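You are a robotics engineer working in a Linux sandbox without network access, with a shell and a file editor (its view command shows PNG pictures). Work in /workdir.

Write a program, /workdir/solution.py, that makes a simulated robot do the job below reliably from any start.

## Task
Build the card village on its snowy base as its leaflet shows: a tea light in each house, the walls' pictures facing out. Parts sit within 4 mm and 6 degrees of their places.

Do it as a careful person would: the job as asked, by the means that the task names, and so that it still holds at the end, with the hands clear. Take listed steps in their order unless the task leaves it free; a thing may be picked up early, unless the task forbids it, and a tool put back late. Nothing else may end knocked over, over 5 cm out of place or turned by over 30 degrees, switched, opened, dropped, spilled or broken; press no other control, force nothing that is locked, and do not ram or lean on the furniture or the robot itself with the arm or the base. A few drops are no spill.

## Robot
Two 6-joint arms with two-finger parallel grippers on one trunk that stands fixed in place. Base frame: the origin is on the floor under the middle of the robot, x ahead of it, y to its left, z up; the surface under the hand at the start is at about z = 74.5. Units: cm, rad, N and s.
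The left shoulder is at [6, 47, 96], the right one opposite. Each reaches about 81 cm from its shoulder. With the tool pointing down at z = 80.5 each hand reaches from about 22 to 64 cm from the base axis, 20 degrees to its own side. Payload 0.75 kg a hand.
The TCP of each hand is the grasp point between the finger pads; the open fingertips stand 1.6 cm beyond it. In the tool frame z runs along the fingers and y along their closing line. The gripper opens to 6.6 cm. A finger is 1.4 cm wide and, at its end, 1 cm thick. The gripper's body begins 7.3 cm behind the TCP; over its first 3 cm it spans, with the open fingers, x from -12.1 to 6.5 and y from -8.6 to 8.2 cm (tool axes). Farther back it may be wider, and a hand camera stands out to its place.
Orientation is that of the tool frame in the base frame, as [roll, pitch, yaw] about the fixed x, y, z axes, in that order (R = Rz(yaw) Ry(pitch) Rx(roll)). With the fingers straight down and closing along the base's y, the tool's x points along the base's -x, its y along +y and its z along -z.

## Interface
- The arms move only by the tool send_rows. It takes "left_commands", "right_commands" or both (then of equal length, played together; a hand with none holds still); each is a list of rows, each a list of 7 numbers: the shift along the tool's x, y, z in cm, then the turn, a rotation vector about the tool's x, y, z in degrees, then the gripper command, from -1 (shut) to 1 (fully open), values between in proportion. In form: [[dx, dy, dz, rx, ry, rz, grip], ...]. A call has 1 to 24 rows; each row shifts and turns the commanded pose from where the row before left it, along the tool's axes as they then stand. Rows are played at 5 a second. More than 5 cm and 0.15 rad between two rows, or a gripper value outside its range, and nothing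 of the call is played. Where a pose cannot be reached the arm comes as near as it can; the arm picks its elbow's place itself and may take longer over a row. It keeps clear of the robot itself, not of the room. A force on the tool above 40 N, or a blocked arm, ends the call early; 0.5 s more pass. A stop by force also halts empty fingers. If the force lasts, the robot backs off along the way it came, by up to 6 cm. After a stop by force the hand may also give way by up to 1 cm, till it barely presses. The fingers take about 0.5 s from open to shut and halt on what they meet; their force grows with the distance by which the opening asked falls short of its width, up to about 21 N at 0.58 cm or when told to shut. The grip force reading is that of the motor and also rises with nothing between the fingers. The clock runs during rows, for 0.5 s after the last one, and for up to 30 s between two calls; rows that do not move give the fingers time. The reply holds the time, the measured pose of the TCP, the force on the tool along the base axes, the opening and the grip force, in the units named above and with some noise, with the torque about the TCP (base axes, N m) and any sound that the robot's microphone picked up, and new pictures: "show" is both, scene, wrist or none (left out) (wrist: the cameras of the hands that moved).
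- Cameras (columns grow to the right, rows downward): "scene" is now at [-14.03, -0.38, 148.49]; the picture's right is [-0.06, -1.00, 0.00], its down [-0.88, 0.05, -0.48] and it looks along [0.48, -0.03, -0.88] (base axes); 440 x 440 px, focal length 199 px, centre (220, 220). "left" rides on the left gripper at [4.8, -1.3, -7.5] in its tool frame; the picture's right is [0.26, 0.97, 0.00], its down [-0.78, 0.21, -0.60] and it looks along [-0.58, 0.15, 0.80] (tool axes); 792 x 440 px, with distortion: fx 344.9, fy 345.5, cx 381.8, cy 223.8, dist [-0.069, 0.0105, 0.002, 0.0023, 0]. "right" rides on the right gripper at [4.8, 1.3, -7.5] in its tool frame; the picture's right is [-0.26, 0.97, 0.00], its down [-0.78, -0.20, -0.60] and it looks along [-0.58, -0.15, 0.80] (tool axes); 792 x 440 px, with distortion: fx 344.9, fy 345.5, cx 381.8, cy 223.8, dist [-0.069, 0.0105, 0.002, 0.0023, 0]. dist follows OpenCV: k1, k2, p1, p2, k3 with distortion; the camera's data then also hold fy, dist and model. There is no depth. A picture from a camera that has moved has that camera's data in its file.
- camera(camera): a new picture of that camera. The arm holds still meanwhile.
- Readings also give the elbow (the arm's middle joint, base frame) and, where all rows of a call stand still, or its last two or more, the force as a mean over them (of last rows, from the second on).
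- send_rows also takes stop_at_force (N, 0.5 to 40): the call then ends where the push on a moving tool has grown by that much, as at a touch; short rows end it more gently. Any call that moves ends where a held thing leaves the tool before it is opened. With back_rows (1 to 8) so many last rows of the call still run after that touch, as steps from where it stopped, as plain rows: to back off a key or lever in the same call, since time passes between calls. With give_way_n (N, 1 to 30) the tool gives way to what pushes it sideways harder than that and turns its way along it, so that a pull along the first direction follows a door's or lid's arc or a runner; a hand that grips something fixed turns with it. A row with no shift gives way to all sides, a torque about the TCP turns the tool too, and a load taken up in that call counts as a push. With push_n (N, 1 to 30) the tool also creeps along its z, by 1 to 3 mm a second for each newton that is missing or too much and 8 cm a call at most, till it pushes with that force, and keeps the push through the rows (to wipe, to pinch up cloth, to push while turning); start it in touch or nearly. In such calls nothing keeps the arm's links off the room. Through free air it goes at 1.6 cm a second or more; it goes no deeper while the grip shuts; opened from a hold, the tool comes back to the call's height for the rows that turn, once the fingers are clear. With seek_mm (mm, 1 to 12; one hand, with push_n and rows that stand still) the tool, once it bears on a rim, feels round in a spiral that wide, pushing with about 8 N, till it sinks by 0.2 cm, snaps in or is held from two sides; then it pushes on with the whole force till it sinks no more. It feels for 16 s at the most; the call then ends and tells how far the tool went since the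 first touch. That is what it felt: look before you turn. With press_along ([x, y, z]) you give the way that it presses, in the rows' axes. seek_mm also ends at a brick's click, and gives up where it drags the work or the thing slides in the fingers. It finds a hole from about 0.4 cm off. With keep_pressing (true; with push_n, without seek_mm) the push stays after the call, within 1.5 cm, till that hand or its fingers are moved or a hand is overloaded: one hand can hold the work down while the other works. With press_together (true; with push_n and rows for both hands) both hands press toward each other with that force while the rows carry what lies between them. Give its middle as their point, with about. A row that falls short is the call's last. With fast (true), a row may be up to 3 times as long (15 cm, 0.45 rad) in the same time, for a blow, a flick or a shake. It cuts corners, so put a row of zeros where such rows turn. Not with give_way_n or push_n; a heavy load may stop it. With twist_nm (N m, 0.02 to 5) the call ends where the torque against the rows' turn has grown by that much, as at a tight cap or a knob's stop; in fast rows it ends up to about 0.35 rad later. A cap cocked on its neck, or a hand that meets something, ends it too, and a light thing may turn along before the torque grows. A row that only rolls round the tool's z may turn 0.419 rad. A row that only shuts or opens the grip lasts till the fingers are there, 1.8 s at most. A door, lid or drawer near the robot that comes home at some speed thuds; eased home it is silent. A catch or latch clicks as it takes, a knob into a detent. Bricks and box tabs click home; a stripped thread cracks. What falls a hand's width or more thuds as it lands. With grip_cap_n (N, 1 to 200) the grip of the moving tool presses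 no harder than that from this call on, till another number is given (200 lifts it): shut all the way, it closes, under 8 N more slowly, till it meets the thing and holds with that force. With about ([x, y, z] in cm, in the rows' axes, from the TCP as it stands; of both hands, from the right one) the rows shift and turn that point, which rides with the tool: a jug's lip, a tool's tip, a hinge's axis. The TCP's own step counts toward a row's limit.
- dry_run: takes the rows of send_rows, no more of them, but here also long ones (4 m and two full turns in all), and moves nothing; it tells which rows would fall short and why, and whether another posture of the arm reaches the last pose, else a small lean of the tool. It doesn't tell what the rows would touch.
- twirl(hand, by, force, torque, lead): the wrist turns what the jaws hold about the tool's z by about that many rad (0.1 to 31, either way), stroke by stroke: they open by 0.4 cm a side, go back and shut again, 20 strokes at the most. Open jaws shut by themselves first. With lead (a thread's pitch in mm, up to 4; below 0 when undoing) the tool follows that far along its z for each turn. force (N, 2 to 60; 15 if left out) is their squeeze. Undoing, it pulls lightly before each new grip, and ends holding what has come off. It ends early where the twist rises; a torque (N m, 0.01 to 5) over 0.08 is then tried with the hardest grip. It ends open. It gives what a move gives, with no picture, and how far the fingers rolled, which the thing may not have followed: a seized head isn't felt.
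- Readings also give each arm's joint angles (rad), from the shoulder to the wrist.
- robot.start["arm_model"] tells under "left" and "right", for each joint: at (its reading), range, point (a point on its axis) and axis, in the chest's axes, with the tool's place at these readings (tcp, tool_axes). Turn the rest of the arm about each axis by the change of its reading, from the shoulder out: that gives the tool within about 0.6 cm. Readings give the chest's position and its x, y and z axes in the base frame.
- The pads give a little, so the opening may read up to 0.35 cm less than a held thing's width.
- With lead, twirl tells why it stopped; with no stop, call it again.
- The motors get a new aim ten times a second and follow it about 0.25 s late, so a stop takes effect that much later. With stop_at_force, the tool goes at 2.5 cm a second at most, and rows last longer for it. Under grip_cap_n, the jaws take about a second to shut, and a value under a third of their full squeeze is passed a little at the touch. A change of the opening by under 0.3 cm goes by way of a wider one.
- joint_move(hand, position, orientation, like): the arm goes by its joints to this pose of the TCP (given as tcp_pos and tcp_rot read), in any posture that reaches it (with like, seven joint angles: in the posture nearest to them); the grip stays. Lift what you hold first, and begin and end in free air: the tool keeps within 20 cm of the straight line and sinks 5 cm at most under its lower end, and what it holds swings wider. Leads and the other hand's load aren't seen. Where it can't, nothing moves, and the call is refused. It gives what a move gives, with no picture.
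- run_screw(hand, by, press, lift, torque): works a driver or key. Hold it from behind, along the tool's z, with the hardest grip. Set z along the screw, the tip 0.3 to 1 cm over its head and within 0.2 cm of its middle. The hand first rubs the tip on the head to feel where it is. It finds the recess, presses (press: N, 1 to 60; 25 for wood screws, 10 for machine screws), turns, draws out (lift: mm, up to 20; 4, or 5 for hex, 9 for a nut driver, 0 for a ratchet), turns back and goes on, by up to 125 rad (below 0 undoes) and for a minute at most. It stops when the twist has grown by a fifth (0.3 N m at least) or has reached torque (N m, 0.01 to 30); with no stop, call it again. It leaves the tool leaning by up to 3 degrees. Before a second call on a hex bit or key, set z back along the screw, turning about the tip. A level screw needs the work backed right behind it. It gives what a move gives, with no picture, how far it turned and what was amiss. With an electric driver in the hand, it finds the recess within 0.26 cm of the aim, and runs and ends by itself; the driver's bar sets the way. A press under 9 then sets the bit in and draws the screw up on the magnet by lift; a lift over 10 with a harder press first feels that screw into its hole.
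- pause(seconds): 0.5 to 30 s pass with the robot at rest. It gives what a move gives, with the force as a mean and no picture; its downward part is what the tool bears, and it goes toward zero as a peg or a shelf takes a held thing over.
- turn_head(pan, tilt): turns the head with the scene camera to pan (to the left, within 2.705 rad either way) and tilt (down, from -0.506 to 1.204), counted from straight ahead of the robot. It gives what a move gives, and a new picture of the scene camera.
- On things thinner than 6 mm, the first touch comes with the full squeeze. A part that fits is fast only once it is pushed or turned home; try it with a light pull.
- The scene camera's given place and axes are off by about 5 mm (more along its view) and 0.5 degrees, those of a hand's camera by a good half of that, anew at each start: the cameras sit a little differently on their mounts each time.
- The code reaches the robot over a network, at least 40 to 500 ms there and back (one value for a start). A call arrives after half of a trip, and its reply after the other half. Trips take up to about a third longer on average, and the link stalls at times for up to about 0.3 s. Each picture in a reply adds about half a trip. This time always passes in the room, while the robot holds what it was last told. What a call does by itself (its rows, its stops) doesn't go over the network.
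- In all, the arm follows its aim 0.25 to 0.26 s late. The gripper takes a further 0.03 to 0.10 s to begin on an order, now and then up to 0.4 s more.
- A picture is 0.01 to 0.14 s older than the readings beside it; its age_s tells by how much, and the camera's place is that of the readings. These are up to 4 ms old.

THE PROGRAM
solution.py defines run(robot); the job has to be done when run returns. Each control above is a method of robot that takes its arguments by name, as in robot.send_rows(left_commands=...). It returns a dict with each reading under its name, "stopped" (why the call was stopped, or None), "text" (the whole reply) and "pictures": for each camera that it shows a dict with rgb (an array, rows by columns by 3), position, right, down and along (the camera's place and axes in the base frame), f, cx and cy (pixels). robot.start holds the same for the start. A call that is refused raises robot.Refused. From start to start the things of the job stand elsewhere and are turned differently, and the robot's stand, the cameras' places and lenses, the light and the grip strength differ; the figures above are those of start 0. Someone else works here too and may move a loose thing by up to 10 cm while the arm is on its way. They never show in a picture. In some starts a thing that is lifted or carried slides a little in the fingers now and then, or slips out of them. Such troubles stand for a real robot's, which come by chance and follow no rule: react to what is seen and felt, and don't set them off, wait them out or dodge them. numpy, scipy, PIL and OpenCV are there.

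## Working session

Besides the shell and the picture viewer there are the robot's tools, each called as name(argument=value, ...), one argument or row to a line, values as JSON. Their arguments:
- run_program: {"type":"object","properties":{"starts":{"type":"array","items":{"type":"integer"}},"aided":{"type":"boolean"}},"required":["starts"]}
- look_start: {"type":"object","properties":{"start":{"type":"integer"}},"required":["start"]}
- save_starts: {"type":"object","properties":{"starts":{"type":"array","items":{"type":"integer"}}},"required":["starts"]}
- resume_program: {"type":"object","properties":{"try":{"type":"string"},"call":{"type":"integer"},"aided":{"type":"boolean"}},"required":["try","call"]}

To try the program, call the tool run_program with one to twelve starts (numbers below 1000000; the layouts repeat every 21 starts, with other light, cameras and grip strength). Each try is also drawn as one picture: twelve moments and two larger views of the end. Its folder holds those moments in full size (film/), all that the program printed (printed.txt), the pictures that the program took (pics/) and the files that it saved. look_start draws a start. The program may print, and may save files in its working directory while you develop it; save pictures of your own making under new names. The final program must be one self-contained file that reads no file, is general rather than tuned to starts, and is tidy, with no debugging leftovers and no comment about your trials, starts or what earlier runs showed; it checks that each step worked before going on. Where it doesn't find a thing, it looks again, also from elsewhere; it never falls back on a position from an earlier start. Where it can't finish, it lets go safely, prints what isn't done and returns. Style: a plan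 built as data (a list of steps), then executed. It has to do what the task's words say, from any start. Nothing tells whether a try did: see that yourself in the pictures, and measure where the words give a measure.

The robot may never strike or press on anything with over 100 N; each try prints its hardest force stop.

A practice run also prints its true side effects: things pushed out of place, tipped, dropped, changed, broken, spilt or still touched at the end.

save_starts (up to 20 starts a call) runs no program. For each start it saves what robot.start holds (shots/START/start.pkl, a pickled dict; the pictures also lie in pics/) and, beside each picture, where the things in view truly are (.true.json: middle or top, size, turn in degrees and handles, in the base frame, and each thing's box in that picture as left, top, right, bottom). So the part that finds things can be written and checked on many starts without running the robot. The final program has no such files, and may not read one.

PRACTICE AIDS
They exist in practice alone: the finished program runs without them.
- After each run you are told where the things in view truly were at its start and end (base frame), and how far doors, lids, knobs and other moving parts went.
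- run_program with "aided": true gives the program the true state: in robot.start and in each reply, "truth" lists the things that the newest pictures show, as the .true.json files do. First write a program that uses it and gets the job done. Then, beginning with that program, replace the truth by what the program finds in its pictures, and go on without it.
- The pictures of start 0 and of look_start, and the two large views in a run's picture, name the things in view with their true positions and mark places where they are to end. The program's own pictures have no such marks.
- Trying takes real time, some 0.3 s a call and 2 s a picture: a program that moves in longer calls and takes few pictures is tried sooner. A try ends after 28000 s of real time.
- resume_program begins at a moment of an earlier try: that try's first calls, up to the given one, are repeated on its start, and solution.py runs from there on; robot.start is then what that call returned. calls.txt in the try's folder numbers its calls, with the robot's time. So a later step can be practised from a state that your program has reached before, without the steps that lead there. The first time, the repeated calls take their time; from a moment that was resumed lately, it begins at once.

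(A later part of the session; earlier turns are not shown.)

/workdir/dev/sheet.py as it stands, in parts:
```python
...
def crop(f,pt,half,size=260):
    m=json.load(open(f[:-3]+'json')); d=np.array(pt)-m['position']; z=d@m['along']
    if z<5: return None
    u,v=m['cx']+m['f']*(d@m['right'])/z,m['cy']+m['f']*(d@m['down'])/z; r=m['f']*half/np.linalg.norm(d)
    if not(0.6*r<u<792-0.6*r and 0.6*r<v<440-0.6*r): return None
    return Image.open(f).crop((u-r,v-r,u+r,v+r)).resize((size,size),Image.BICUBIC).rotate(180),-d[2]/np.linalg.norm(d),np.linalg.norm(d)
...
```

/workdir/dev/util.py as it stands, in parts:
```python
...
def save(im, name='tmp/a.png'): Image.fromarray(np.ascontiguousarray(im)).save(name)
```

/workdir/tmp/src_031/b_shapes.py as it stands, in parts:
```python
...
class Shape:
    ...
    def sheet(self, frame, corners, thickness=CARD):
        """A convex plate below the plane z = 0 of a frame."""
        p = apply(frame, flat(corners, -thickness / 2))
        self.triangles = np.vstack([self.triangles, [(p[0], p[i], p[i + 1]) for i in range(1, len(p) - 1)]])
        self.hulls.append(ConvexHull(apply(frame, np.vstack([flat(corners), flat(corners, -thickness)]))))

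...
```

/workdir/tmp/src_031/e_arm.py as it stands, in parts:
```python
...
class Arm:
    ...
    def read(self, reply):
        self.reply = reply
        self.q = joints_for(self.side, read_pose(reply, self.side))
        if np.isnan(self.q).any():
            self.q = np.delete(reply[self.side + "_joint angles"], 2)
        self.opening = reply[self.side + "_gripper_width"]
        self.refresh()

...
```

View /workdir/tmp/b1.png

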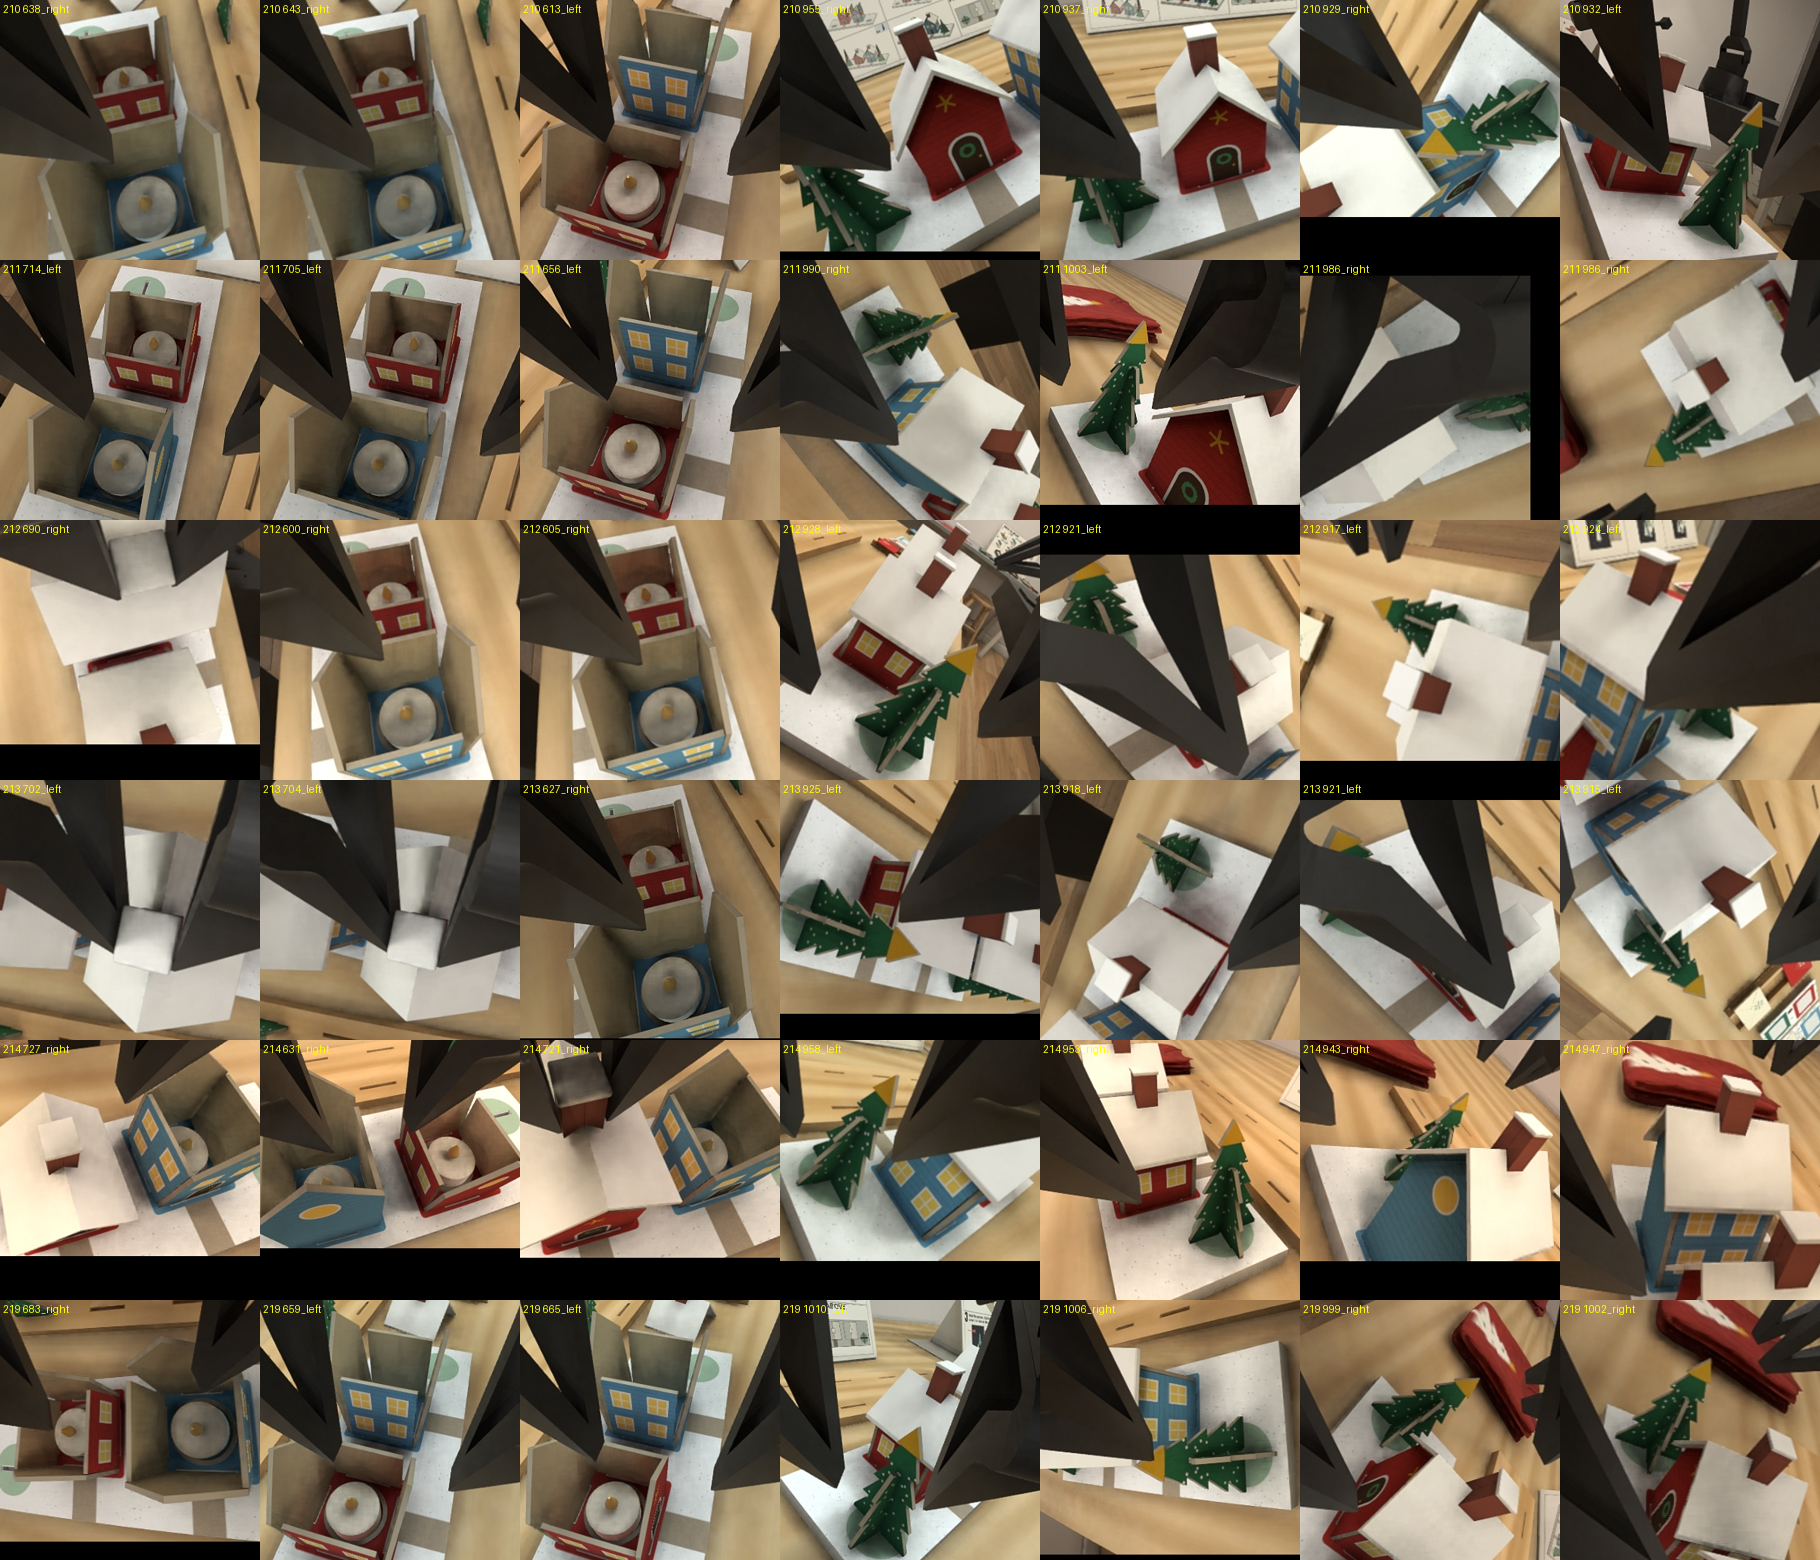

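View /workdir/tmp/b2.png

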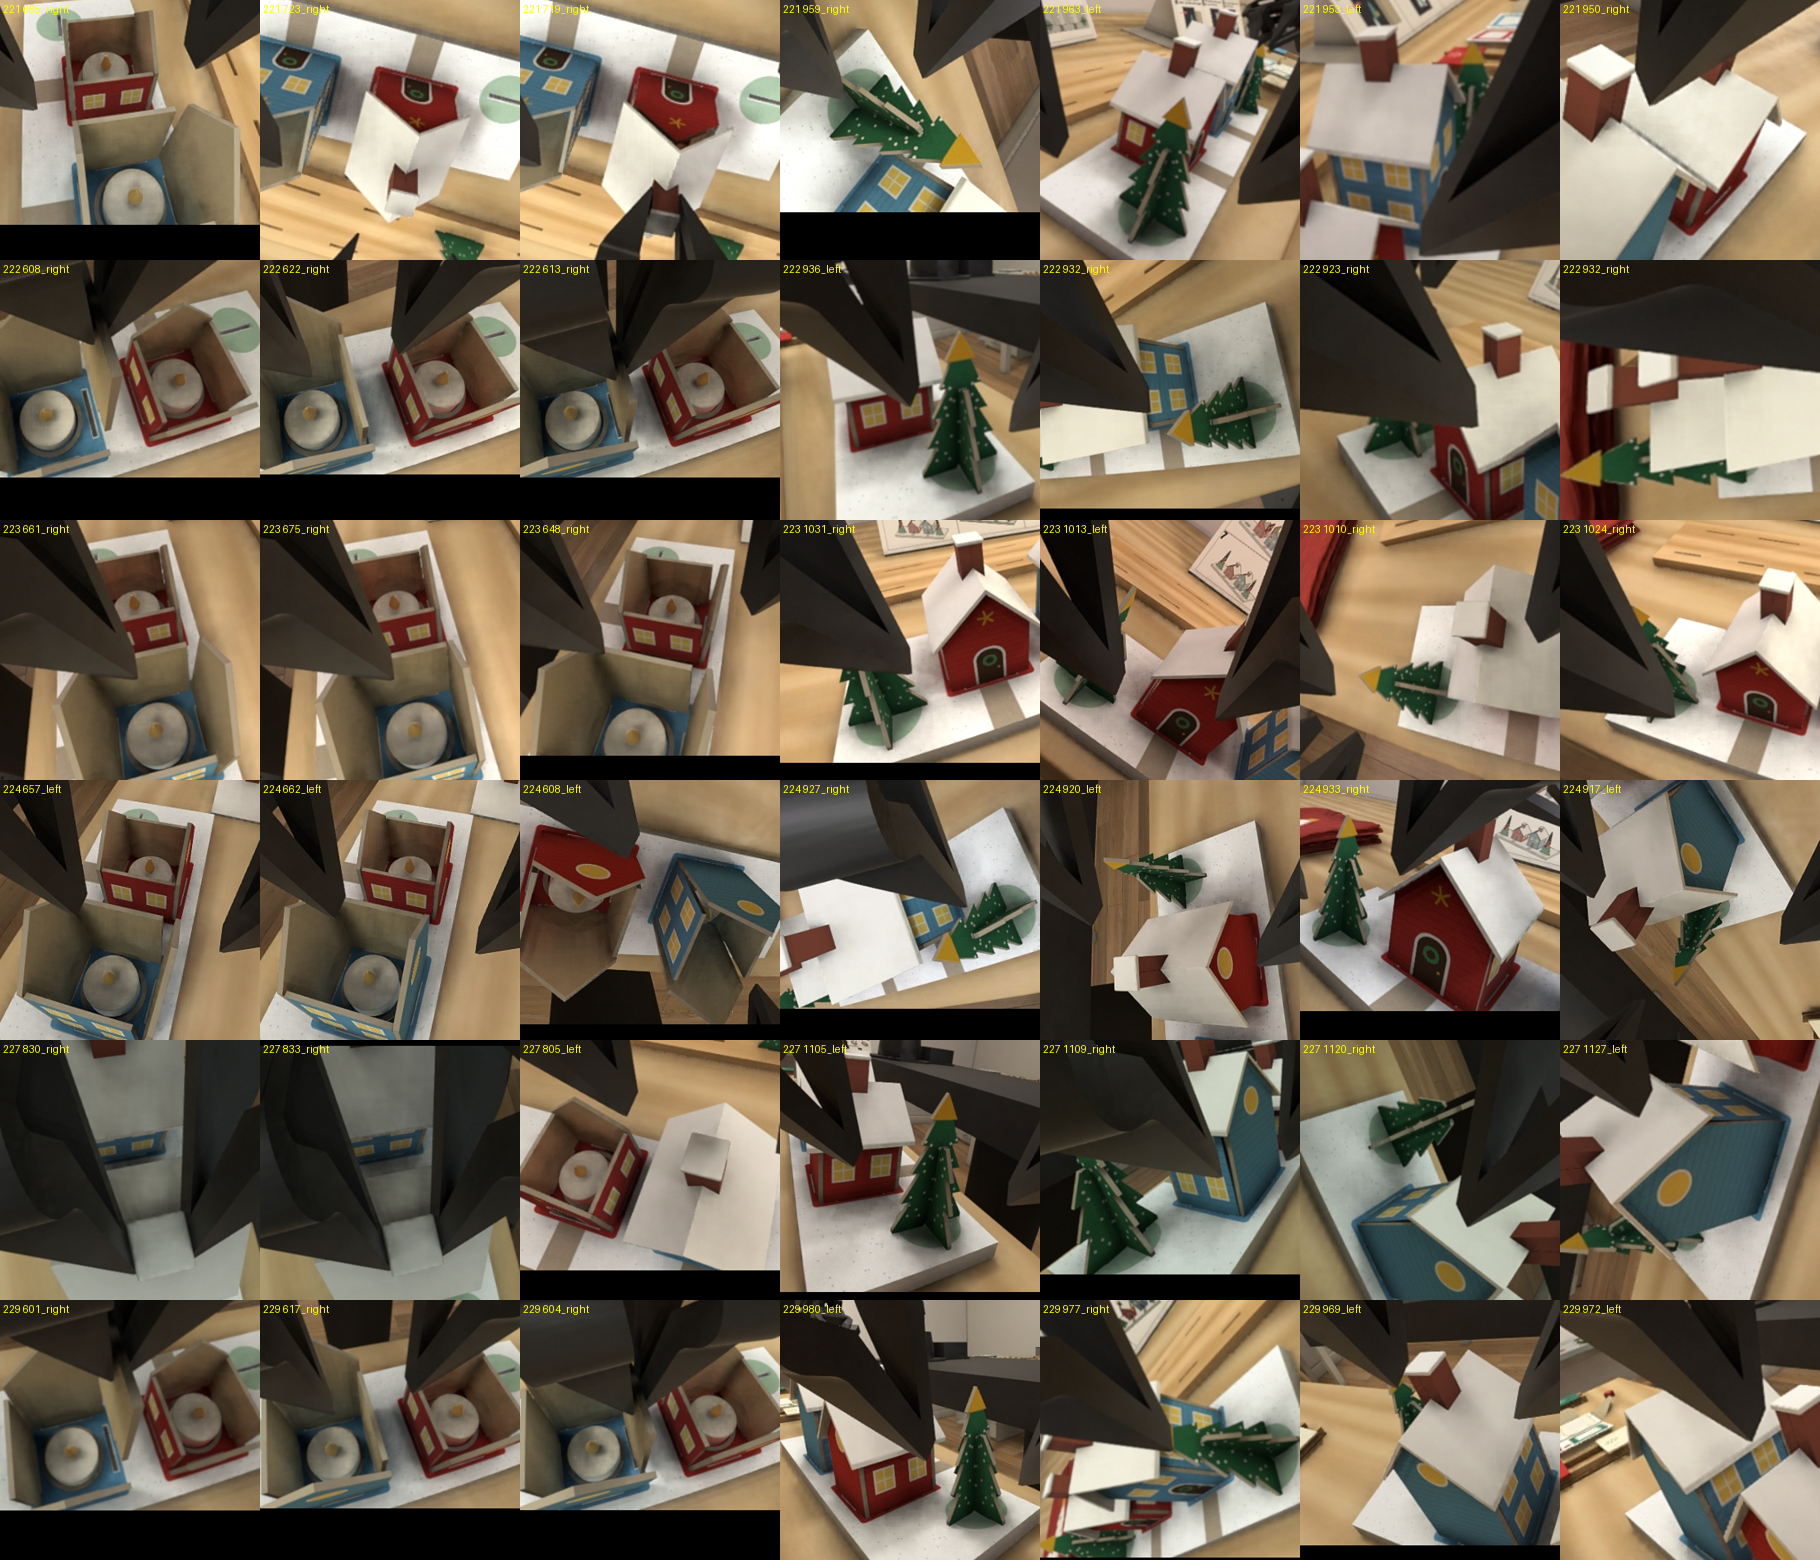

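```bash
cd /workdir && cat > dev/sheet2.py <<'EOF'
import glob,json,sys,numpy as np
from PIL import Image, ImageDraw
exec(open('dev/sheet.py').read().split('rows=[]')[0])
def pics(n): return sorted((f for f in glob.glob(f'runs/031_start{n}/pics/*.png') if 'scene' not in f),key=lambda f:int(f.split('/')[-1].split('_')[0]))
num=lambda f:int(f.split('/')[-1].split('_')[0])
rows=[]
def strip(n,pt,half,lo,hi,pick=None):
    C=[(f,crop(f,pt,half,200)) for f in pics(n) if lo<=num(f)<=hi]; C=[c for c in C if c[1]]
    if pick: C=sorted(C,key=pick)[:9]
    elif len(C)>9: C=[C[int(i)] for i in np.linspace(0,len(C)-1,9)]
    row=[]
    for f,(im,_,_) in C:
        d=ImageDraw.Draw(im); d.text((3,3),n+' '+f.split('/')[-1][:-4],fill=(255,255,0)); d.ellipse((97,97,103,103),outline=(255,0,255)); row.append(np.array(im.convert('RGB')))
    rows.append(np.hstack(row+[np.zeros((200,200,3),np.uint8)]*(9-len(row))))
strip('222',(27,20.8,76),10,40,150); strip('222',(69.9,-22.5,76),10,40,150)
strip('227',(29.6,29.8,76),10,40,170); strip('227',(44.8,10.6,76),10,40,170)
strip('227',(34.9,0.1,77),5.5,600,790,lambda c:-c[1][1])
Image.fromarray(np.vstack(rows)).save('tmp/b.png')
EOF
python dev/sheet2.py
```

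```text
(no output)
```

View /workdir/tmp/b.png

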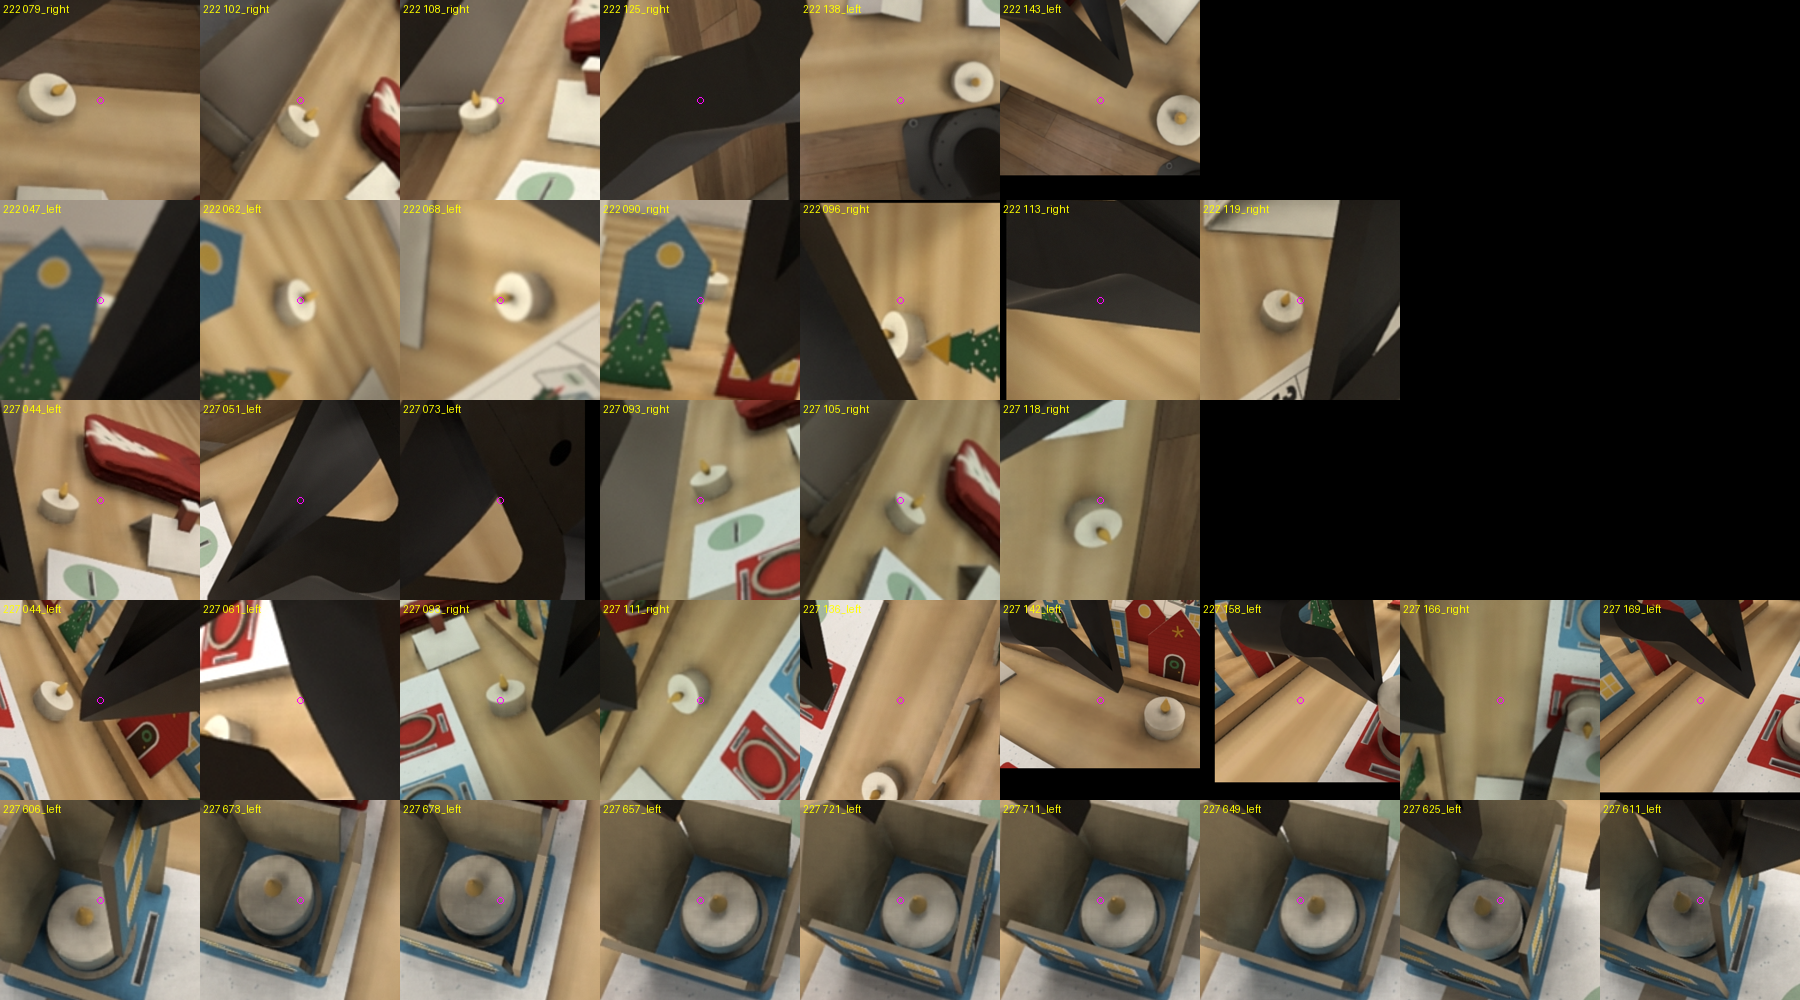

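```bash
cd /workdir && cmp solution.py runs/031_start229/solution.py && echo "solution.py is the file that was run"; grep -c "self.note\|pickle\|open(" solution.py
```

```text
solution.py is the file that was run
0
```

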